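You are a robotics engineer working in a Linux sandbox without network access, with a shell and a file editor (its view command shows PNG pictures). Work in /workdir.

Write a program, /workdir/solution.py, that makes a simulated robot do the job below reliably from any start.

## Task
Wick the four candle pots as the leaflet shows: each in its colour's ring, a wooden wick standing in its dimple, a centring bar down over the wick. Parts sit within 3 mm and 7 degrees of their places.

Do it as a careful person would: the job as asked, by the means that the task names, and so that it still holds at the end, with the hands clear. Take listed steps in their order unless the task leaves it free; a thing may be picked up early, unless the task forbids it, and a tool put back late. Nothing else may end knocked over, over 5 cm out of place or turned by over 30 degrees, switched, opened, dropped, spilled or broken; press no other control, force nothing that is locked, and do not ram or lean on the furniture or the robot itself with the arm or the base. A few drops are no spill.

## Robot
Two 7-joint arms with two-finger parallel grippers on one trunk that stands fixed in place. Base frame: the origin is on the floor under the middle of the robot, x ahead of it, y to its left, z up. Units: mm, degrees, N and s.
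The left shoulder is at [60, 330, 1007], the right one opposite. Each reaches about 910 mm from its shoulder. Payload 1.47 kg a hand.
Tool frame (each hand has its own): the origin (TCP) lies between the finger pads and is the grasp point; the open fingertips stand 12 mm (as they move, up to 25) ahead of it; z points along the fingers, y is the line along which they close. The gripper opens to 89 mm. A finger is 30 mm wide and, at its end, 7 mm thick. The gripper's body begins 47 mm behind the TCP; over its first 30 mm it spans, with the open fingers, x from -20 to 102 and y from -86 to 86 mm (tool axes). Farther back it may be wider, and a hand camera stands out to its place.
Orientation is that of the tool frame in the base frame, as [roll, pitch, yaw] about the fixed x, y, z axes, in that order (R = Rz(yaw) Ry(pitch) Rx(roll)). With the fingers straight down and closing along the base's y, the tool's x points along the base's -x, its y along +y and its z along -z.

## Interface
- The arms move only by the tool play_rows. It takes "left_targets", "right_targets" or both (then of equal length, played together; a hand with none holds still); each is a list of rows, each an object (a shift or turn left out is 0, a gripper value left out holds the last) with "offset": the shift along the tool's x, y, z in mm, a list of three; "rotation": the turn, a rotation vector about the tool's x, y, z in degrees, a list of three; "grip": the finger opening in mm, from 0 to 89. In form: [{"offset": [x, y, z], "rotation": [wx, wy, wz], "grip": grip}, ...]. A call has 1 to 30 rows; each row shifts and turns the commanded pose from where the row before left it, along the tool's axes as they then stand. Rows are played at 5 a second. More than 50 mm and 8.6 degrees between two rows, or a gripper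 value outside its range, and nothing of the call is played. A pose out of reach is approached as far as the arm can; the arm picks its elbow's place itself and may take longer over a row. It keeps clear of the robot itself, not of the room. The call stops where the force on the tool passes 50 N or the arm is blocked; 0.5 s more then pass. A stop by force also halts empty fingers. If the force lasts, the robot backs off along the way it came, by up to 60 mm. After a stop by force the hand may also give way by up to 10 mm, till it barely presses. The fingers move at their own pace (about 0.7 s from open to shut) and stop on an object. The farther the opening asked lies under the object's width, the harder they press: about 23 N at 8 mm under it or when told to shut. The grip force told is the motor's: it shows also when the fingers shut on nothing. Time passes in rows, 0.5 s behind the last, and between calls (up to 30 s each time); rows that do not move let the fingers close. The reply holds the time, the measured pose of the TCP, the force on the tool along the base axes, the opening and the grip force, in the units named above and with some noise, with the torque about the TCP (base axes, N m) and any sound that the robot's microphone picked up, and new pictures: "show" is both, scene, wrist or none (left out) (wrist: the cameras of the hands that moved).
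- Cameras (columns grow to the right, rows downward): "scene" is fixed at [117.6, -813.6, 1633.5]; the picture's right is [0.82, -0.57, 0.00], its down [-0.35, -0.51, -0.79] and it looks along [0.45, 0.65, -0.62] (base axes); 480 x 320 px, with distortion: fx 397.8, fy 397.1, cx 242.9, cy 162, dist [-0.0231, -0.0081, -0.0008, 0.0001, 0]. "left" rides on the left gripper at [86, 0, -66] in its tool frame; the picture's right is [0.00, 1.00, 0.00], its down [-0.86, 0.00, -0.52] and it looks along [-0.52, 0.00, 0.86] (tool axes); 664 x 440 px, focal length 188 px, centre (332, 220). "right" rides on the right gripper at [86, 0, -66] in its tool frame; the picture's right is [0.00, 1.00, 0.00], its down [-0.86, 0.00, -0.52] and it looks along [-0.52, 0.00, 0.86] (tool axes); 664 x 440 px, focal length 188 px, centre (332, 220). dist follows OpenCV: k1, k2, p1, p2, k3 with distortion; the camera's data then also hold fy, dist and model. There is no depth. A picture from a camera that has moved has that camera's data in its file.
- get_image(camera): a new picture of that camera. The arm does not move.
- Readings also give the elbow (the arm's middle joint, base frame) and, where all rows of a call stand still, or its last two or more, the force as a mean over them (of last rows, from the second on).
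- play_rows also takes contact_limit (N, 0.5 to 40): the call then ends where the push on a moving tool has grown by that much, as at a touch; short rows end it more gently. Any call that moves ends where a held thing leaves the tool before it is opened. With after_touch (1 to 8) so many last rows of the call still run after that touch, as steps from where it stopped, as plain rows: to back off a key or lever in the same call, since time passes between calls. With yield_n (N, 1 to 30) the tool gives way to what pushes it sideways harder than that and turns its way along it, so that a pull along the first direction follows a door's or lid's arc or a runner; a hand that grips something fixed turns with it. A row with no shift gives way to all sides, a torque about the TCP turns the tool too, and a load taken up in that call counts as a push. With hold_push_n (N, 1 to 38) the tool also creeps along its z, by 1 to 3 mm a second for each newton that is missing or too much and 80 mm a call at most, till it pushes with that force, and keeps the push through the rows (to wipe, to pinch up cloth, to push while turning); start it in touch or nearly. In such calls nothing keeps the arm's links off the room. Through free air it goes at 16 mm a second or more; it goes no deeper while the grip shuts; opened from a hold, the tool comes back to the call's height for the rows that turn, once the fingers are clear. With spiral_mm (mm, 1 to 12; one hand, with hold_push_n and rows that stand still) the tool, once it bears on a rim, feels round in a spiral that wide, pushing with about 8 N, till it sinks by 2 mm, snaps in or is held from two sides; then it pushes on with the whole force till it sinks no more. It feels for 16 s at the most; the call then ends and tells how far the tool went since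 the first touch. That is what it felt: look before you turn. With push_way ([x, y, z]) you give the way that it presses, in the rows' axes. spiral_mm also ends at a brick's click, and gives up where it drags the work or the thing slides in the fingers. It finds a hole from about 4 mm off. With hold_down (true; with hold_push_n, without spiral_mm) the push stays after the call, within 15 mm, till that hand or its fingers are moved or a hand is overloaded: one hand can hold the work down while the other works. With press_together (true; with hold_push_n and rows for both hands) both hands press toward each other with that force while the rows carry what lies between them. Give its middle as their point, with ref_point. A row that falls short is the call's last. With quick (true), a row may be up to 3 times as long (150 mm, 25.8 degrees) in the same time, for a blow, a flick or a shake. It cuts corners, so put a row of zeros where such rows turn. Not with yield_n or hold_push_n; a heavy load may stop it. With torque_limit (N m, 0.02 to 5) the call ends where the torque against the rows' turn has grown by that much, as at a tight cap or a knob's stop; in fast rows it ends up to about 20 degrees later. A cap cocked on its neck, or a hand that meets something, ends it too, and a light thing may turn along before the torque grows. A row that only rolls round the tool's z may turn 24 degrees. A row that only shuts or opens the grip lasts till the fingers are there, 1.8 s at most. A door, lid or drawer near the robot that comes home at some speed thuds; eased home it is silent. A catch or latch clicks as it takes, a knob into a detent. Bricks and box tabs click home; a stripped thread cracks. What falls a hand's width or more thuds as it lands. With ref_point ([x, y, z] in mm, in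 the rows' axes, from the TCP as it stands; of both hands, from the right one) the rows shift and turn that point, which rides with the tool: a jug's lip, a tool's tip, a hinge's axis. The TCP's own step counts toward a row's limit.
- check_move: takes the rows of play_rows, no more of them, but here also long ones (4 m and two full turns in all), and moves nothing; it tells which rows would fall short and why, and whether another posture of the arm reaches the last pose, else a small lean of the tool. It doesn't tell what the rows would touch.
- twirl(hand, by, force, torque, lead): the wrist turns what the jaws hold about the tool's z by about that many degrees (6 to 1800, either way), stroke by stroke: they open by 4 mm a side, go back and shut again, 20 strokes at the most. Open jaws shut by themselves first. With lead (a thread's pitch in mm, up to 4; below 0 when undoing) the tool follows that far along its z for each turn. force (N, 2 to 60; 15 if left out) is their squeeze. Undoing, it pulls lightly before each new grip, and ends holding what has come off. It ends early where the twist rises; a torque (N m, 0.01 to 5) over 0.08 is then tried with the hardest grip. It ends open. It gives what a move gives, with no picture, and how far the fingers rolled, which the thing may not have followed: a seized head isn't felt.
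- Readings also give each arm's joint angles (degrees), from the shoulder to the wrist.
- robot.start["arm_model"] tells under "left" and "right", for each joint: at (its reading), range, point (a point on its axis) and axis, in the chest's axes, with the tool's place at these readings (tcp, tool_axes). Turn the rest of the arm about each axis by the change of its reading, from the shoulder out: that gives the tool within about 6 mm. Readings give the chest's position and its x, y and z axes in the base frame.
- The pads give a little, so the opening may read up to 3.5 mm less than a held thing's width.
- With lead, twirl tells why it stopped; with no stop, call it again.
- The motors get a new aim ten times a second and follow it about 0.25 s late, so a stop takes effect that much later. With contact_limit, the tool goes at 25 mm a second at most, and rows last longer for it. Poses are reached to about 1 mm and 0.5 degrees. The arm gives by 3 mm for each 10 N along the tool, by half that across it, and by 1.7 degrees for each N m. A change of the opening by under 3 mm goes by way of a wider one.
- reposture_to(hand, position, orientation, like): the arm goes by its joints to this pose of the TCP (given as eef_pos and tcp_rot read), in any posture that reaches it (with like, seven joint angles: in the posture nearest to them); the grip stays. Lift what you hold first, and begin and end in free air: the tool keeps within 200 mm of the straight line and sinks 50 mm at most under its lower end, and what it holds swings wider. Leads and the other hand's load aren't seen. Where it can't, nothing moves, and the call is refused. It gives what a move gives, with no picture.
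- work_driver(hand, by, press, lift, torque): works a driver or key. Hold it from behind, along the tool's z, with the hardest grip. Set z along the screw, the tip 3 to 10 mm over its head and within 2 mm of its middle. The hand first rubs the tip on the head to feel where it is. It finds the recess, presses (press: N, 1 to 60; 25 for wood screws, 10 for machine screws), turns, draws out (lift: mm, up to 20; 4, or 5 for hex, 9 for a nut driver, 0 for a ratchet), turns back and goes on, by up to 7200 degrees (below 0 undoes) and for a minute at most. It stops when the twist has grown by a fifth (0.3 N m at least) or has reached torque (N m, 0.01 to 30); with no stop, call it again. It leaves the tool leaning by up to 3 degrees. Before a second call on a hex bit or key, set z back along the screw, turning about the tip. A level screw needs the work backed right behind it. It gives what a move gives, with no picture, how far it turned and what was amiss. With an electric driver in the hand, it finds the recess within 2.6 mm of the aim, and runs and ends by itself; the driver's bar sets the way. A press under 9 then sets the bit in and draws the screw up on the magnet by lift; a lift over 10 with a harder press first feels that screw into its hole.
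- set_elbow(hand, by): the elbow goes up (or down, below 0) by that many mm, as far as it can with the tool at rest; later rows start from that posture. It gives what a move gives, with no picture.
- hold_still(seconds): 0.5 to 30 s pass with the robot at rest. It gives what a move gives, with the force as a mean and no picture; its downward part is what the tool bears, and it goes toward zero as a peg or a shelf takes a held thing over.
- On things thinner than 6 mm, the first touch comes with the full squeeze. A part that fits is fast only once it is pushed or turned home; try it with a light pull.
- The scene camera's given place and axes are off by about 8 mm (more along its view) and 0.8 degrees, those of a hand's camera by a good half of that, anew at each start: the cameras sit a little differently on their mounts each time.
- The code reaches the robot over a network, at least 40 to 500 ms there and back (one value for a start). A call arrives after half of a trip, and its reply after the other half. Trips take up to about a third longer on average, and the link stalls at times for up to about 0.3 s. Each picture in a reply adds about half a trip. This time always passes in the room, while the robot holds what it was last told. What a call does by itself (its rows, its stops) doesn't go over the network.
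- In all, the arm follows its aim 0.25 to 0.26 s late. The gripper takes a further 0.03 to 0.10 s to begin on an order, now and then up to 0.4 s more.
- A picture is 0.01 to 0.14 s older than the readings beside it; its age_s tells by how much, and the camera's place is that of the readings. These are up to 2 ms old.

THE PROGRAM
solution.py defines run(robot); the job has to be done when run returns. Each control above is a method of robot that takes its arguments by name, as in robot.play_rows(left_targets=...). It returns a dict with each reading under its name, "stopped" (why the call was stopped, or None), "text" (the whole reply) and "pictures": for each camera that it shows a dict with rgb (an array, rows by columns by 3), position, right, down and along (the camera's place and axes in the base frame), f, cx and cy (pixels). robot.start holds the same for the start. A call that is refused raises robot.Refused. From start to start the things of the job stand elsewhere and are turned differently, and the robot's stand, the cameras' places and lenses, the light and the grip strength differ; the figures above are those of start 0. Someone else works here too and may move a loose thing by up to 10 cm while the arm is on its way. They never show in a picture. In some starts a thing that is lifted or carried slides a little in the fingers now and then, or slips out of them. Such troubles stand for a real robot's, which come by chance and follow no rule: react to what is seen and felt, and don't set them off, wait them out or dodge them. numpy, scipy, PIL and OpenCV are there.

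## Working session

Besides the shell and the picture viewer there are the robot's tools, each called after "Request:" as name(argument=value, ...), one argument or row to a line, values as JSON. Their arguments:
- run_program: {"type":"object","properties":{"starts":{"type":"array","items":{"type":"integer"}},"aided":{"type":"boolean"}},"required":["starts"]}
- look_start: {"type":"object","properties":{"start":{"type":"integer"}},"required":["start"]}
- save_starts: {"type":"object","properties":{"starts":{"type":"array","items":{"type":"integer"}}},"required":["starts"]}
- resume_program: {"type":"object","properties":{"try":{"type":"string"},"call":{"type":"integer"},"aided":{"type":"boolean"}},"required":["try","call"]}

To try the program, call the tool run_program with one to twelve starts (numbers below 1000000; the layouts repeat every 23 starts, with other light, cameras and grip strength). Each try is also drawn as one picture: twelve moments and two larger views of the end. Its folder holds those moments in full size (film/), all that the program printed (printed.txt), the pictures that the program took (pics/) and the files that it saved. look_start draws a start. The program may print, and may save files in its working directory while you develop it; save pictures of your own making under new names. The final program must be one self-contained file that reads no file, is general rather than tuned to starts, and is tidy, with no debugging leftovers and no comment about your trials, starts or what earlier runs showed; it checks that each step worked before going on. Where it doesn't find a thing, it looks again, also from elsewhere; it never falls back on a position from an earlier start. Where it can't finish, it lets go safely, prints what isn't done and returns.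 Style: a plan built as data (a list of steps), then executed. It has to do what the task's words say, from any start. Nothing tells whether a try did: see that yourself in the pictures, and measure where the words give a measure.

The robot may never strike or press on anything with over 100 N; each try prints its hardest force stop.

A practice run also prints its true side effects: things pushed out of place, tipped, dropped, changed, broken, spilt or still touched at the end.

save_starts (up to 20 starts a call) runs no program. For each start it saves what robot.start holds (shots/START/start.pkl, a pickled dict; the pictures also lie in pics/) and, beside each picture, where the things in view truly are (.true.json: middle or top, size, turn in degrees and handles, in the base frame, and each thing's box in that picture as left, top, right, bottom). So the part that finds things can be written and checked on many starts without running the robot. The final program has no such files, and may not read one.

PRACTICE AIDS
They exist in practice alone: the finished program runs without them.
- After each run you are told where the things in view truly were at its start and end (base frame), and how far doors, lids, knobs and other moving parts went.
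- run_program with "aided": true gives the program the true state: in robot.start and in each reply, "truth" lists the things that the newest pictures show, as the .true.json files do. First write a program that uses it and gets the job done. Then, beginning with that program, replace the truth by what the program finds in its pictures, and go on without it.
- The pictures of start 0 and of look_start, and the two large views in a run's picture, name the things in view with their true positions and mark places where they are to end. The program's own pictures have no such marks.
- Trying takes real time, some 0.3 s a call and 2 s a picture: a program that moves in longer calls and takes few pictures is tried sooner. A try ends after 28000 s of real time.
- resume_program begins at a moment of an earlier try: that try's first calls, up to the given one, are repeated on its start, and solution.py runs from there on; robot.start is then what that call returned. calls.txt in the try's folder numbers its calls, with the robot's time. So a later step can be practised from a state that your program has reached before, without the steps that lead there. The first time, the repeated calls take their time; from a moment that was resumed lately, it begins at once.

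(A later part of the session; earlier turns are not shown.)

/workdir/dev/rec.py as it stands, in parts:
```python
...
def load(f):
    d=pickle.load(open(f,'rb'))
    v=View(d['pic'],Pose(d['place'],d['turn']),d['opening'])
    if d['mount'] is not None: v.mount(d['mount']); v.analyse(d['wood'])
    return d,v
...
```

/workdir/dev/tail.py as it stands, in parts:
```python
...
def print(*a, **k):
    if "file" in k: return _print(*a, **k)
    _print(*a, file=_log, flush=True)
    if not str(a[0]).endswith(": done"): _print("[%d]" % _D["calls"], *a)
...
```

```bash
cd /workdir; sed -n 800,1130p dev/core.py; cat dev/tail.py; cat mk.sh
```

```text
        steep = away < away.min(0) + 80
        bare = np.any(steep & [view.bare[view.pixels(spots)] for view in views], 0)
        covered = (away.min(0) < 1000) & ~bare & (relief.maps[-1][relief.cells(spots)] == COUNTER)
        covered = cv2.morphologyEx(covered.reshape(len(xs), -1).astype("u1"), cv2.MORPH_OPEN, np.ones((21, 21)))
        self.clutter = spots[cv2.dilate(covered, np.ones((9, 9))).ravel() > 0] + UP * 39

    def survey(self):
        if self.rack.pose:
            return True
        self.left.move(hand_pose(*WAY_OUT["left"][-1]))
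        for shift in ((0, 0, 0), (20, 40, 15), (-20, -40, 0)):
            try:
                views = self.overview(np.array(shift))
            except Setback as setback:
                print(f"  {setback}")
                continue
            complete = all([self.identify(part, views, WORK_AREA) for part in [self.rack] + self.parts if part.doubted])
            self.map_clutter(views)
            if complete:
                break
        return not self.rack.doubted

    # Choosing how to handle a part.

    def seat_site(self, part, colour):
        ring = self.rack.pose @ ring_place(colour)
        under = ring if part.kind.name == "pot" else self.seated["pot", colour].top
        place = np.array([*under[:2], COUNTER + part.kind.seat])
        if part.kind.name != "bar":
            return Site(place, [UP], ring_points(1, 0, 36), colour)
        along, across = self.rack.pose.turn[:, 0], self.rack.pose.turn[:, 1]
        axes = [rot(along * roll) @ UP for roll in (0, -2, 2, -4, 4, -6, 6, -8, 8)]
        return Site(place, axes, [across, -across], colour)

    def spare_sites(self, part, turn):
        """Bare places near the robot for a part to rest with this turn, the nearest first."""
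        relief, sites = self.relief(part), []
        closings = ring_points(1, 0, 24) if turn[2, 2] > 0.9 else [Y, -Y]
        for x, y in sorted(grid(range(550, 660, 25), range(-480, 90, 25)), key=lambda xy: level_distance(xy, part.middle[:2])):
            room = np.vstack([ring_points(r, COUNTER + 2, 24) for r in (0, 14, 28, 42)]) + [x, y, 0]
            if relief.margin(room) >= 15:
                sites.append(Site(part.shape.resting(turn, x, y).place, [turn[:, 2]], closings, None))
        return sites[:3] + sites[3::5]

    def ranked_grips(self, arm, part):
        """The grips that this arm can use, the best first."""
        everything, others, grips = self.relief(), self.relief(part), []
        for pose, width, final in part.grips():
            if any(abs(pose.turn - other.turn).max() < 0.15 and level_distance(pose.place, other.place) < 8
                   for other in self.blocked):
                continue
            value = merit(arm, pose, open_for(width), others, 50)
            if value > -np.inf and everything.margin(pose @ hand_points(open_for(width))):
                lean = np.degrees(np.arcsin(pose.turn[2, 0]))
                grips.append(Grip(value - 0.12 * abs(lean - part.kind.lean) - 2 * (not final), arm, pose, width, final))
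        return sorted(grips, key=lambda grip: -grip.merit)

    def choose(self, part, colour):
        """A grip and a site: the seat if one move can reach it, else a rest that leads towards it."""
        grips = {arm: self.ranked_grips(arm, part) for arm in (self.right, self.left)}
        seat = [self.seat_site(part, colour)] if colour and part.pose.tilt < 45 else []
        upright, lying = (self.spare_sites(part, turn) for turn, _ in part.kind.rests[:2])
        for sites, arm in ((seat, self.right), *itertools.product((upright, lying), grips)):
            for site in sites:
                options, holds, relief = [], set(), self.relief_at(site, part)
                for grip in grips[arm]:
                    held = part.held_by(grip.pose)
                    hold = (grip.width, *held.turn[:, 2].round(2), *held.place.round())
                    if hold not in holds and (grip.final or not site.seat):
                        holds.add(hold)
                        release = best_release(arm, part, held, grip.width, site, relief)
                        options += [(grip.merit + release.merit, grip)] if release else []
                if options:
                    return max(options, key=lambda option: option[0])[1], site
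        self.blocked, part.doubted = [], True
        raise Setback(f"there is no way to take the {part.name} as it lies")

    # Handling.

    def measure(self, part, view):
        """Fit a resting part near where it is believed to be."""
        spin = 8 if part.kind.name in ("bar", "rack") or part.pose.tilt > 45 else 0
        self.obstruct([view], part)
        return part.shape.fit(part.pose, [view], (10, 10, 0), (0, 0, spin), stiffness=0.003)

    def confirm(self, part, view):
        """Measure a resting part anew; tell how far that is from where it was believed to be."""
        fit = self.measure(part, view)
        if fit.edge < part.kind.edge:
            part.doubted = True
            raise Setback(f"the {part.name} is not where it was")
        moved = part.distance(fit.pose)
        self.update(part, fit.pose)
        return moved

    def pick(self, part, grip):
        arm, relative = grip.arm, part.pose.inverse() @ grip.pose
        self.use(arm)
        arm.unwind()
        self.blocked.append(grip.pose)
        arm.travel(grip.pose.shifted(UP * 45 - 10 * unit(arm.heading(grip.pose.turn))), grip=open_for(grip.width))
        if all(self.confirm(part, arm.look()) > 2.5 for _ in range(3)):
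            raise Setback(f"the {part.name} does not keep still")
        hand = part.pose @ relative
        arm.move(hand.shifted(UP * 32))
        arm.aim(hand.shifted(UP * 32))
        if arm.move(hand, guard=4) and arm.pose.place[2] > hand.place[2] + 2:
            part.doubted = True
            raise Setback(f"the hand met something on the way to the {part.name}")
        believed = part.pose
        if self.confirm(part, arm.look()) > 4:
            raise Setback(f"the {part.name} has shifted")
        part.pose, part.doubted = believed, True
        arm.set_fingers(max(grip.width - 9, 0))
        if abs(arm.opening - grip.width) > 4:
            raise Setback(f"the fingers did not close on the {part.name}")
        self.blocked.pop()
        arm.part, arm.held, arm.width = part, part.held_by(arm.pose), grip.width
        arm.move(arm.pose.shifted(UP * 20), pace=10)

    def check_hold(self, view):
        """Measure how the part lies in the fingers, in case it has slid."""
        arm = self.arm
        pad, axes = arm.held.inverse() @ (UP * 18), frame(UP, arm.pose.turn[:, 1])
        fit = arm.part.shape_in_hand.fit(arm.pose @ arm.held, [view], (14, 0.5, 14), (0, 25, 0), axes, pad,
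                                         stiffness=(0.006, 0.01, 0.002, 0, 0.0035, 0))
        arm.held = arm.pose.inverse() @ fit.pose

    def carry(self, hand):
        """Take the held part to a hand pose, just high enough to pass over what is on the way."""
        arm = self.arm
        relief, start = self.relief(arm.part), arm.pose.at_height(hand.place[2])
        points = np.vstack([hand_points(arm.width), arm.held @ arm.part.shape.body[::23]])
        lift = max(relief.lift(pose @ points) for pose in arm.path(start, hand, 12))
        arm.travel(hand, max(hand.place[2] + max(lift + 8, 0), min(arm.pose.place[2], hand.place[2] + 60)))

    def check_rack(self, view):
        """If enough of the rack shows in a view and it is not where it was, find it again."""
        if view.free[view.pixels(self.rack.pose @ self.rack.shape.skin)].mean() > 0.4:
            fit = self.measure(self.rack, view)
            if fit.edge < self.rack.kind.edge or self.rack.distance(fit.pose) > 5:
                print("  the rack is not where it was")
                self.find(self.rack)

    def lower(self, release):
        """Bring the held part down from over its site until it bears; tell whether it got all the way."""
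        arm, part, site = self.arm, self.arm.part, release.site
        entry, hand = release.entry, release.pose
        if site.seat and part.kind.name == "bar":
            entry = entry.shifted((self.seated["wick", site.seat].top - site.place) * [1, 1, 0])
        arm.move(entry)
        arm.aim(entry)
        above = hand.place[2] + (9 if part.kind.name == "bar" else 11)
        if arm.move(entry.at_height(above), guard=3) or arm.move(hand.at_height(above), guard=4):
            return False
        arm.aim(hand.at_height(above))
        for _ in range(4):
            if not arm.move(arm.pose.at_height(hand.place[2] - 10), guard=3):
                return False
            if arm.pose.place[2] < hand.place[2] + 2:
                break
            arm.read(self.robot.hold_still(seconds=0.5))
            sideways = arm.force * [1, 1, 0]
            arm.move(arm.pose.shifted(UP + sideways * 0.8 / max(np.linalg.norm(sideways), 1)))
        return arm.pose.place[2] < hand.place[2] + part.kind.slack

    def set_down(self, site):
        """Carry the held part to a site and let go of it there; tell whether that could be done."""
        arm, part = self.arm, self.arm.part

        def plan(earlier=None):
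            now = self.seat_site(part, site.seat) if site.seat else site
            if earlier:
                now = now._replace(closings=[max(now.closings, key=lambda closing: closing @ earlier.closing)])
            return best_release(arm, part, arm.held, arm.width, now, self.relief_at(now, part))

        touches, release = 0, plan()
        for arrival in range(6):
            if not release or touches == 3:
                break
            arm.unwind()
            self.carry(release.entry)
            view = arm.look()
            self.check_hold(view)
            if site.seat and not arrival:
                self.check_rack(view)
            release = plan(release) or plan()
            if not release or not arm.near(release.entry):
                continue
            if self.lower(release):
                self.let_go()
                arm.move(arm.within_reach(arm.pose.shifted(UP * 12)))
                arm.move(arm.within_reach(release.entry.at_height(max(release.entry.place[2], arm.pose.place[2] + 18))))
                return True
            print(f"  the {part.name} did not come to bear at its place")
            touches += 1
            arm.move(release.entry.at_height(arm.pose.place[2] + 2))
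            arm.move(release.entry)
        return False

    def let_go(self):
        arm = self.arm
        arm.part.pose, arm.part, arm.held = arm.pose @ arm.held, None, None
        arm.set_fingers(arm.width + LET_GO)

    def put_aside(self):
        """Rest the held part on a bare place."""
        part = self.arm.part
        part.pose = self.arm.pose @ self.arm.held
        for turn, _ in part.kind.rests:
            if any(self.set_down(site) for site in self.spare_sites(part, turn)):
                return
        raise Setback(f"there is no place to put the {part.name} down")

    def sits(self, part, colour, views):
        """Measure a part at its seat, and tell whether it sits well."""
        seat = Pose(self.seat_site(part, colour).place, self.rack.pose.turn)
        shift, spin, side, rise = SEAT_CHECKS[part.kind.name]
        self.obstruct(views, part)
        fit = part.shape.fit(seat, views, shift, spin, seat.turn, np.zeros(3), stiffness=0.003)
        off = fit.pose @ (UP * part.kind.height) - seat @ (UP * part.kind.height)
        askew = np.linalg.norm(rotvec(fit.pose.turn @ seat.turn.T))
        part.pose, part.doubted = fit.pose, True
        if fit.edge < part.kind.edge:
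            print(f"  the {part.name} is not seen at the {colour} ring")
        elif np.hypot(*off[:2]) > side or off[2] > rise or askew > 5.5:
            print(f"  at the {colour} ring the {part.name} is {np.linalg.norm(off):.1f} mm and {askew:.0f} degrees off")
        else:
            part.doubted = False
        return not part.doubted

    def review(self, colour):
        """Look over what is seated at a ring; from the first wrong part up it counts as not seated."""
        views = self.views_round(self.rack.pose @ ring_place(colour), [(-65, -40), (-45, 40)])
        self.check_rack(views[0])
        sound = True
        for kind in STACK:
            part = self.seated.get((kind, colour))
            if part and not (sound := sound and self.sits(part, colour, views)):
                del self.seated[kind, colour]

    def seat(self, kind, colour):
        """Bring a part to its seat and see that it sits there."""
        for attempt in range(ATTEMPTS):
            if (kind, colour) in self.seated or not self.rack.pose:
                break
            if any((below, colour) not in self.seated for below in STACK[:STACK.index(kind)]):
                return False
            try:
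                self.handle(kind, colour)
            except (Setback, self.robot.Refused) as setback:
                print(f"  {setback}")
                self.recover()
        return (kind, colour) in self.seated

    def handle(self, kind, colour):
        """Make one move towards seating a part: clear its ring, bring it within reach, or set it in."""
        ring = self.rack.pose @ ring_place(colour)
        loose = sorted((part for part in self.parts if part not in self.seated.values()),
                       key=lambda part: level_distance(part.middle, ring) if part.pose else np.inf)
        wanted = next(part for part in loose if part.kind.name == kind and part.colour in (None, colour))
        in_the_way = [part for part in loose if part.pose and level_distance(part.middle, ring) < 45]
        part = max(in_the_way, key=lambda part: part.middle[2], default=wanted)
        for lost in (thing for thing in (self.rack, part) if thing.doubted):
            self.find(lost)
        grip, site = self.choose(part, colour if part is wanted else None)
        self.pick(part, grip)
        if not self.set_down(site):
            self.put_aside()
        elif site.seat and self.sits(part, colour, [self.arm.look()] + self.views_round(site.place, [(-55, 30)])):
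            self.seated[kind, colour] = part
            self.rack.shape = rack_shape([filled for _, filled in self.seated])
            return
        if site.seat:
            self.review(colour)

    def recover(self):
        """Get the hand empty and clear after a setback."""
        arm = self.arm
        try:
            if arm.part and arm.opening < arm.width - 4.5:
                arm.part.pose, arm.part = arm.pose @ arm.held, None
            elif arm.part:
                arm.move(arm.within_reach(arm.pose.at_height(max(arm.pose.place[2], TRAVEL_HEIGHT))))
                self.put_aside()
            elif arm.opening < 80:
                arm.set_fingers(arm.opening + LET_GO)
            arm.move(arm.within_reach(arm.pose.at_height(max(arm.pose.place[2], TRAVEL_HEIGHT))))
        except (Setback, self.robot.Refused) as setback:
            print(f"  {setback}")

    def inspect(self):
        """Look the rack over once more."""
        for colour in COLOURS if self.rack.pose else ():
            self.review(colour)
        return len(self.seated) == len(self.parts)

    def do(self, action, *arguments):
        try:
            done = getattr(self, action)(*arguments)
        except (Setback, self.robot.Refused) as setback:
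            print(f"  {setback}")
            self.recover()
            done = False
        print(f"{' '.join([action, *arguments])}: {'done' if done else 'not done'}")
        return done


def run(robot):
    job = Job(robot)
    for _ in range(ROUNDS):
        if all([job.do(*step) for step in PLAN]):
            break
    job.do("withdraw")
    missing = [f"{kind} at the {colour} ring" for kind in STACK for colour in COLOURS if (kind, colour) not in job.seated]
    print("Not in place: " + ", ".join(missing) if missing else "All four pots are wicked.")


# ======================= debug tail (never in the final file)
import pickle as _pk, traceback as _tb
np.set_printoptions(suppress=True, precision=1, linewidth=200)
_log = open("log.txt", "w"); _D = {"n": 0, "calls": 0, "T": []}
def _L(*a): print(*a, file=_log, flush=True)
_print = print
def print(*a, **k):
    if "file" in k: return _print(*a, **k)
    _print(*a, file=_log, flush=True)
    if not str(a[0]).endswith(": done"): _print("[%d]" % _D["calls"], *a)
_read = Arm.read
def _r(self, reply):
    _read(self, reply); _D["calls"] += reply is not self.robot.start
    if reply.get("truth"): _D["T"] = reply["truth"]
    extra = [l for l in reply.get("text", "").split("\n") if l and not l.startswith(("left_", "right_", "time", "chest", "stopped", "pictures", "right joints", "left joints", "truth"))]
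    s = ""
    if self.part and reply.get("truth"):
        ts = [t for t in reply["truth"] if self.part.kind.name in t["name"] and "tilt" in t]
        if ts:
            c = self.pose @ self.held @ (UP * self.part.kind.height / 2)
            t = min(ts, key=lambda t: np.linalg.norm(t["centre"] - c)); s = "heldErr %s tilt %s" % (t["centre"] - c, t["tilt"])
    _L("   #%d %s t%.1f" % (_D["calls"], self.side[0], reply["time"]), self.pose.place, "h%.0f l%.0f w%.1f" % (self.heading(self.pose.turn), np.degrees(np.arcsin(self.pose.turn[2, 0])), self.opening), "F", self.force, "st%.0f" % self.stretch(self.pose), (reply.get("stopped") or "").replace("the force on the tool changed by as much as was asked", "touch")[:70], s, extra or "", "J", np.round(reply[self.side + "_joint angles"]).astype(int), reply["left_elbow"] if self.side == "left" else "")
    if _D["calls"] > 650 and not _D.get("cap"): _D["cap"] = 1; raise RuntimeError("call cap")
    if any("lean" in e or "sound" in e for e in extra): _print("[%d]" % _D["calls"], extra)
Arm.read = _r
_look = Arm.look
def _lk(self):
    v = _look(self)
    _pk.dump(dict(pic={k: x for k, x in self.reply["pictures"][self.side].items()}, place=self.pose.place, turn=self.pose.turn, opening=self.opening, mount=self.mount, wood=self.wood, truth=self.reply.get("truth"), call=_D["calls"], side=self.side,
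                  held=(self.part.name, self.held.place, self.held.turn) if self.part else None), open("v%04d.pkl" % _D["calls"], "wb"))
    return v
Arm.look = _lk
_fit = Shape.fit
def _f(self, pose, views, shift, spin=(0, 0, 0), *a, **k):
    r = _fit(self, pose, views, shift, spin, *a, **k)
    who = _tb.extract_stack(limit=2)[0].name
    if who != "search": _L("     fit", who, HUES[self.hue[0]] if len(set(self.hue)) == 1 else "rack", len(views), r.pose.place, "d", r.pose @ self.middle - pose @ self.middle, rotvec(r.pose.turn @ pose.turn.T), "e%.2f c%.2f" % (r.edge, r.colour))
    return r
Shape.fit = _f
_choose = Job.choose
def _c(self, part, colour):
    g, s = _choose(self, part, colour)
    _L("  choose", part.name, part.pose.place, "tilt %.0f" % part.pose.tilt, g.arm.side, "h%.0f l%.0f w%d m%.1f" % (g.arm.heading(g.pose.turn), np.degrees(np.arcsin(g.pose.turn[2, 0])), g.width, g.merit), "->", s.place, s.seat)
    if not s.seat: _print("[%d]" % _D["calls"], "relay", part.name, g.arm.side, "tilt %.0f" % part.pose.tilt)
    return g, s
Job.choose = _c
_update = Job.update
def _u(self, part, pose):
    if part.doubted: _L("     found", part.name, pose.place, "tilt %.0f" % pose.tilt)
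    _update(self, part, pose)
Job.update = _u
_unwind = Arm.unwind
def _uw(self):
    j = self.reply[self.side + "_joint angles"]
    _unwind(self)
    if abs(j[0]) > 100: print("unwound", j[:3], self.reply[self.side + "_joint angles"][:3])
Arm.unwind = _uw
_ch = Job.check_hold
def _chh(self, view):
    a = self.arm.held; _ch(self, view); b = self.arm.held; m = self.arm.part.shape.middle
    d, r = np.linalg.norm(a @ m - b @ m), np.linalg.norm(rotvec(a.turn.T @ b.turn))
    if d > 3 or r > 4: print("slid %s %.0fmm %.0fdeg" % (self.arm.part.name, d, r))
Job.check_hold = _chh
#!/bin/bash
cd /workdir; if [ "$1" = final ]; then cp dev/core.py solution.py; else cat dev/core.py dev/tail.py $2 > solution.py; fi; python -m py_compile solution.py
```

```bash
cd /workdir; head -30 runs/011_start18/log.txt | cut -c1-260; python - <<'E'
import pickle
for n in range(23):
    s=pickle.load(open(f'shots/{n}/start.pkl','rb'))
    print(n, s['right_eef_pos'], s['right_tcp_rot'], s['right_joint angles'], '|', s['left_eef_pos'], s['left_tcp_rot'], s['left_joint angles'])
E
```

```text
   #0 r t0.0 [ 365.9 -588.4 1149.2] h180 l0 w88.6 F [ 0.3 -0.4 -0.1] st507    J [-39 -13  -1 100   0  92 140] 
   #0 l t0.0 [ 359.2  156.  1220.4] h-180 l0 w88.9 F [-0.2  1.1  1.4] st534    J [  56  -19  -19   92   -6  106 -143] [47.3, 379.7, 1299.8]
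   #1 l t2.7 [ 520.9  170.4 1469.8] h-180 l-60 w88.9 F [-0.3 -1.   0.7] st581    J [  51  -14  -15   74  -36   68 -148] [58.2, 352.0, 1307.2]
   #2 r t7.0 [ 442.4 -536.3 1127.5] h102 l13 w88.6 F [ 0.1 -0.1 -0.8] st545   ['right hand out of reach, approached as far as the arm can: row 11 (row 11: joint 7 at its end (1 is at the shoulder); short by 9.0 mm and 8.0 degrees)'] J [-171  -77   40   80   80
   #3 r t7.9 [ 442.  -536.2 1128. ] h102 l13 w88.6 F [ 0.   0.9 -1. ] st544   ['right hand out of reach, approached as far as the arm can: row 1 (row 1: joint 7 at its end (1 is at the shoulder); short by 10.0 mm and 8.0 degrees)'] J [-171  -77   40   80   80 
  the right arm fell short: out of reach
   #4 r t8.7 [ 442.1 -536.2 1128. ] h102 l13 w88.6 F [ 0.2 -0.3 -0.8] st544   ['right hand out of reach, approached as far as the arm can: row 1 (row 1: joint 7 at its end (1 is at the shoulder); short by 12.0 mm and 8.0 degrees)'] J [-171  -77   40   80   80 
   #5 r t9.6 [ 442.  -536.2 1128. ] h102 l13 w88.6 F [-0.2 -0.9 -0.6] st544   ['right hand out of reach, approached as far as the arm can: row 1 (row 1: joint 7 at its end (1 is at the shoulder); short by 12.0 mm and 8.0 degrees)'] J [-171  -77   40   80   80 
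  the right arm fell short: out of reach
   #6 r t10.4 [ 442.8 -536.1 1127.3] h102 l13 w88.6 F [0.2 0.1 0.6] st544   ['right hand out of reach, approached as far as the arm can: row 1 (row 1: joint 1, 7 at its end (1 is at the shoulder); short by 6.0 mm and 7.0 degrees)'] J [-172  -78   39   80   81 
   #7 r t11.2 [ 442.7 -536.  1127.4] h102 l13 w88.6 F [-1.2 -0.7 -0.2] st544   ['right hand out of reach, approached as far as the arm can: row 1 (row 1: joint 1, 7 at its end (1 is at the shoulder); short by 6.0 mm and 8.0 degrees)'] J [-172  -78   39   80   
  the right arm fell short: out of reach
survey: not done
seat pot pink: not done
seat pot yellow: not done
seat pot green: not done
seat pot blue: not done
seat wick pink: not done
seat wick yellow: not done
seat wick green: not done
seat wick blue: not done
seat bar pink: not done
seat bar yellow: not done
seat bar green: not done
seat bar blue: not done
inspect: not done
   #8 l t12.1 [ 519.3  169.2 1469.3] h-180 l-60 w88.9 F [ 0.3  1.  -0.1] st578    J [  51  -15  -15   75  -37   67 -147] [55.1, 357.6, 1303.2]
   #9 r t12.9 [ 442.7 -536.1 1127.3] h102 l13 w88.6 F [ 0.7  0.5 -0.1] st544   ['right hand out of reach, approached as far as the arm can: row 1 (row 1: joint 1, 7 at its end (1 is at the shoulder); short by 9.0 mm and 8.0 degrees)'] J [-172  -78   39   80   
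   #10 r t13.8 [ 442.7 -536.1 1127.3] h102 l13 w88.6 F [0.  0.3 0.1] st544   ['right hand out of reach, approached as far as the arm can: row 1 (row 1: joint 1, 7 at its end (1 is at the shoulder); short by 10.0 mm and 8.0 degrees)'] J [-172  -78   39   80   8
  the right arm fell short: out of reach
0 [375.5, -110.7, 1223.9] [-179.9, 0.1, 180.0] [43.0, -10.4, -6.7, 84.9, -1.4, 105.5, -143.9] | [341.6, 191.7, 1188.4] [-180.0, 0.0, -180.0] [20.8, -26.5, 3.5, 105.2, 1.6, 101.2, -155.7]
1 [303.4, -102.6, 1251.9] [-180.0, 0.0, -180.0] [39.2, -16.8, 2.7, 85.6, 0.8, 111.2, -137.9] | [357.9, 158.7, 1238.2] [180.0, 0.0, 180.0] [51.8, -17.3, -15.7, 87.8, -4.9, 108.8, -144.9]
2 [377.4, -104.0, 1158.6] [180.0, 0.0, -180.0] [46.2, -14.7, -8.7, 100.4, -2.3, 94.1, -142.4] | [339.8, 195.3, 1147.9] [180.0, 0.0, -180.0] [16.1, -30.0, 6.4, 114.6, 3.2, 95.2, -158.1]
3 [352.3, -171.0, 1179.1] [-180.0, 0.0, -180.0] [64.7, -27.0, -24.2, 104.5, -10.9, 100.3, -139.1] | [354.0, 167.2, 1183.7] [180.0, 0.0, 180.0] [36.3, -22.9, -5.2, 103.3, -2.0, 99.6, -148.8]
4 [366.0, -140.0, 1234.2] [-180.0, 0.0, -180.0] [62.7, -15.5, -23.2, 86.3, -6.3, 107.9, -141.6] | [342.4, 190.1, 1171.9] [-180.0, 0.0, 180.0] [19.6, -27.5, 4.5, 108.8, 2.1, 98.6, -156.1]
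5 [373.0, -119.3, 1172.9] [-180.0, 0.0, -180.0] [55.3, -16.8, -16.7, 99.3, -4.8, 96.9, -141.3] | [361.7, 149.8, 1241.7] [-180.0, 0.0, -180.0] [60.5, -16.2, -21.8, 85.5, -6.3, 109.4, -142.6]
6 [371.1, -124.8, 1181.3] [-180.0, 0.0, -180.0] [56.2, -17.2, -17.6, 98.0, -5.2, 98.4, -141.4] | [367.0, 136.9, 1219.4] [-180.0, 0.0, -180.0] [65.4, -16.9, -24.8, 89.9, -7.3, 105.4, -140.4]
7 [357.2, -160.1, 1168.8] [180.0, 0.0, -180.0] [63.1, -25.5, -23.2, 105.5, -9.8, 98.0, -139.4] | [341.3, 192.1, 1170.9] [180.0, 0.0, -180.0] [24.0, -27.8, 1.4, 109.3, 0.7, 98.5, -154.7]
8 [370.2, -127.9, 1203.2] [-180.0, 0.0, -180.0] [57.3, -16.1, -18.6, 93.1, -5.2, 102.2, -141.7] | [352.9, 170.1, 1152.7] [-180.0, 0.0, 180.0] [31.8, -25.3, -2.3, 110.5, -1.0, 94.7, -150.3]
9 [373.8, -116.7, 1181.9] [-180.0, 0.0, 180.0] [54.5, -15.7, -16.0, 96.7, -4.3, 98.3, -141.5] | [372.1, 122.4, 1159.6] [-180.0, 0.0, -180.0] [44.9, -17.5, -8.8, 102.8, -2.6, 94.5, -143.7]
10 [366.3, -138.8, 1186.0] [-179.9, 0.1, -180.0] [61.3, -19.9, -21.6, 98.8, -7.4, 99.7, -140.4] | [341.2, 192.1, 1149.6] [180.0, 0.0, 180.0] [24.3, -29.2, 1.2, 114.0, 0.6, 95.1, -154.6]
11 [367.0, -136.6, 1252.6] [180.0, 0.0, 180.0] [54.3, -11.9, -17.3, 80.3, -3.8, 111.0, -144.1] | [354.6, 166.3, 1190.2] [-180.0, 0.0, -180.0] [38.8, -22.4, -6.9, 101.6, -2.6, 100.6, -148.0]
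12 [351.6, -172.3, 1164.9] [-180.0, 0.0, 180.0] [65.7, -28.6, -25.0, 107.8, -11.8, 98.4, -138.3] | [363.5, 145.8, 1218.2] [-180.0, 0.0, -180.0] [66.1, -18.8, -25.3, 91.5, -8.2, 105.5, -140.2]
13 [366.8, -137.0, 1216.4] [-180.0, 0.0, 180.0] [62.7, -16.9, -22.8, 90.8, -6.7, 104.8, -140.9] | [371.1, 125.6, 1188.3] [180.0, 0.0, 180.0] [67.7, -18.2, -26.1, 96.3, -8.0, 100.0, -138.6]
14 [351.1, -173.5, 1197.8] [180.0, 0.0, 180.0] [66.2, -26.2, -25.0, 100.3, -11.1, 103.5, -139.1] | [343.6, 187.9, 1211.3] [180.0, 0.0, 180.0] [32.7, -24.0, -4.0, 99.2, -1.7, 104.7, -151.4]
15 [346.6, -182.2, 1171.6] [-180.0, 0.0, 180.0] [67.1, -30.4, -25.7, 107.5, -12.9, 100.2, -137.8] | [358.4, 158.0, 1168.5] [180.0, 0.0, -180.0] [33.4, -22.3, -2.5, 105.5, -0.9, 96.8, -149.0]
16 [364.7, -142.9, 1216.9] [-180.0, 0.0, -180.0] [65.2, -18.3, -24.6, 91.5, -7.8, 105.1, -140.3] | [351.6, 172.4, 1231.6] [-180.0, 0.0, -180.0] [42.5, -19.8, -9.8, 91.7, -3.4, 107.8, -147.8]
17 [369.9, -127.6, 1240.3] [180.0, 0.0, 180.0] [48.3, -11.6, -12.1, 82.7, -2.5, 108.6, -144.3] | [366.4, 138.5, 1196.9] [-180.0, 0.0, -180.0] [49.1, -17.7, -12.8, 96.2, -3.9, 101.1, -143.9]
18 [365.9, -588.4, 1149.2] [-180.0, 0.0, 180.0] [-38.7, -12.9, -1.2, 100.5, -0.3, 92.4, 140.1] | [359.2, 156.0, 1220.4] [-180.0, 0.0, 180.0] [56.4, -19.2, -18.7, 92.4, -6.3, 105.7, -143.0]
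19 [301.5, -108.9, 1257.7] [-180.0, 0.0, 180.0] [40.6, -17.0, 1.4, 84.7, 0.4, 112.4, -137.9] | [360.0, 154.4, 1161.1] [180.0, 0.0, -180.0] [34.8, -22.3, -3.3, 106.7, -1.2, 95.5, -148.3]
20 [372.7, -120.2, 1207.8] [-180.0, 0.0, 180.0] [52.8, -13.9, -14.9, 90.7, -3.7, 102.7, -142.5] | [366.1, 139.4, 1161.3] [-180.0, 0.0, -180.0] [44.4, -20.1, -9.4, 104.7, -3.2, 95.2, -144.7]
21 [356.8, -161.7, 1150.9] [180.0, 0.0, -180.0] [63.9, -27.1, -24.0, 109.6, -10.8, 95.4, -138.7] | [339.6, 194.9, 1230.5] [-180.0, 0.0, 180.0] [33.4, -23.3, -4.9, 95.0, -2.0, 108.2, -151.8]
22 [363.2, -146.7, 1208.1] [180.0, 0.0, 180.0] [65.5, -19.9, -24.7, 94.3, -8.4, 103.8, -139.9] | [372.6, 121.0, 1176.5] [180.0, 0.0, -180.0] [64.3, -17.8, -23.5, 98.6, -7.1, 97.8, -139.2]
```

```bash
cd /workdir; cat runs/011_start5/printed.txt | cut -c1-200 | head -80; ls runs/011_start5 | head -20
```

```text
[111] slid blue pot 14mm 4deg
[115] slid blue pot 16mm 1deg
[119] slid blue pot 5mm 0deg
[121]   the blue pot did not come to bear at its place
[127] slid blue pot 4mm 2deg
[132]   the blue pot did not come to bear at its place
[136] slid blue pot 3mm 2deg
[153]   the blue pot did not come to bear at its place
[158] slid blue pot 14mm 3deg
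[164]   the blue pot did not come to bear at its place
[170]   the blue pot did not come to bear at its place
[189]   the blue pot did not come to bear at its place
[193] slid blue pot 3mm 1deg
[224] relay blue pot right tilt 90
[231]   the blue pot is not where it was
[239] relay blue pot right tilt 90
[250] slid blue pot 13mm 15deg
[254] slid blue pot 5mm 0deg
[254]   there is no place to put the blue pot down
[255]   there is no place to put the blue pot down
[286]   the blue pot is nowhere to be seen
[287]   there is no place to put the blue pot down
[317]   the blue pot is nowhere to be seen
[318]   there is no place to put the blue pot down
[322]   the right arm fell short: out of reach
[323]   there is no place to put the blue pot down
[331]   the right arm fell short: out of reach
[332]   there is no place to put the blue pot down
[340]   the right arm fell short: out of reach
[341]   there is no place to put the blue pot down
[341] seat pot blue: not done
[343]   the right arm fell short: out of reach
[344]   there is no place to put the blue pot down
[346]   the right arm fell short: out of reach
[347]   there is no place to put the blue pot down
[349]   the right arm fell short: out of reach
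[350]   there is no place to put the blue pot down
[352]   the right arm fell short: out of reach
[353]   there is no place to put the blue pot down
[357] unwound [175.2, -48.4, -91.8] [11.2, -11.9, -0.6]
[364]   the wick is not where it was
[365]   there is no place to put the blue pot down
[372]   there is no way to take the wick as it lies
[373]   there is no place to put the blue pot down
[387]   the wick is not where it was
[388]   there is no place to put the blue pot down
[395]   there is no way to take the wick as it lies
[396]   there is no place to put the blue pot down
[396] seat wick pink: not done
[405]   the wick is not where it was
[406]   there is no place to put the blue pot down
[419]   the wick is not where it was
[420]   there is no place to put the blue pot down
[436]   the wick is not where it was
[437]   there is no place to put the blue pot down
[444]   there is no way to take the wick as it lies
[445]   there is no place to put the blue pot down
[454]   the wick is not where it was
[455]   there is no place to put the blue pot down
[462] relay wick right tilt 113
[464]   the wick is not where it was
[465]   there is no place to put the blue pot down
[475]   the wick is not where it was
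[476]   there is no place to put the blue pot down
[483]   there is no way to take the wick as it lies
[484]   there is no place to put the blue pot down
[484] seat wick yellow: not done
[490]   there is no way to take the wick as it lies
[491]   there is no place to put the blue pot down
[494]   the wick is not where it was
[495]   there is no place to put the blue pot down
[511]   the wick is not where it was
[512]   there is no place to put the blue pot down
[519]   there is no way to take the wick as it lies
[520]   there is no place to put the blue pot down
[526]   there is no way to take the wick as it lies
[527]   there is no place to put the blue pot down
[533]   there is no way to take the wick as it lies
[534]   there is no place to put the blue pot down
[540]   there is no way to take the wick as it lies
calls.txt
film
film.png
log.txt
pics
printed.txt
solution.py
v0003.pkl
v0005.pkl
v0007.pkl
v0009.pkl
v0011.pkl
v0013.pkl
v0015.pkl
v0017.pkl
v0019.pkl
v0022.pkl
v0026.pkl
v0031.pkl
v0041.pkl
```

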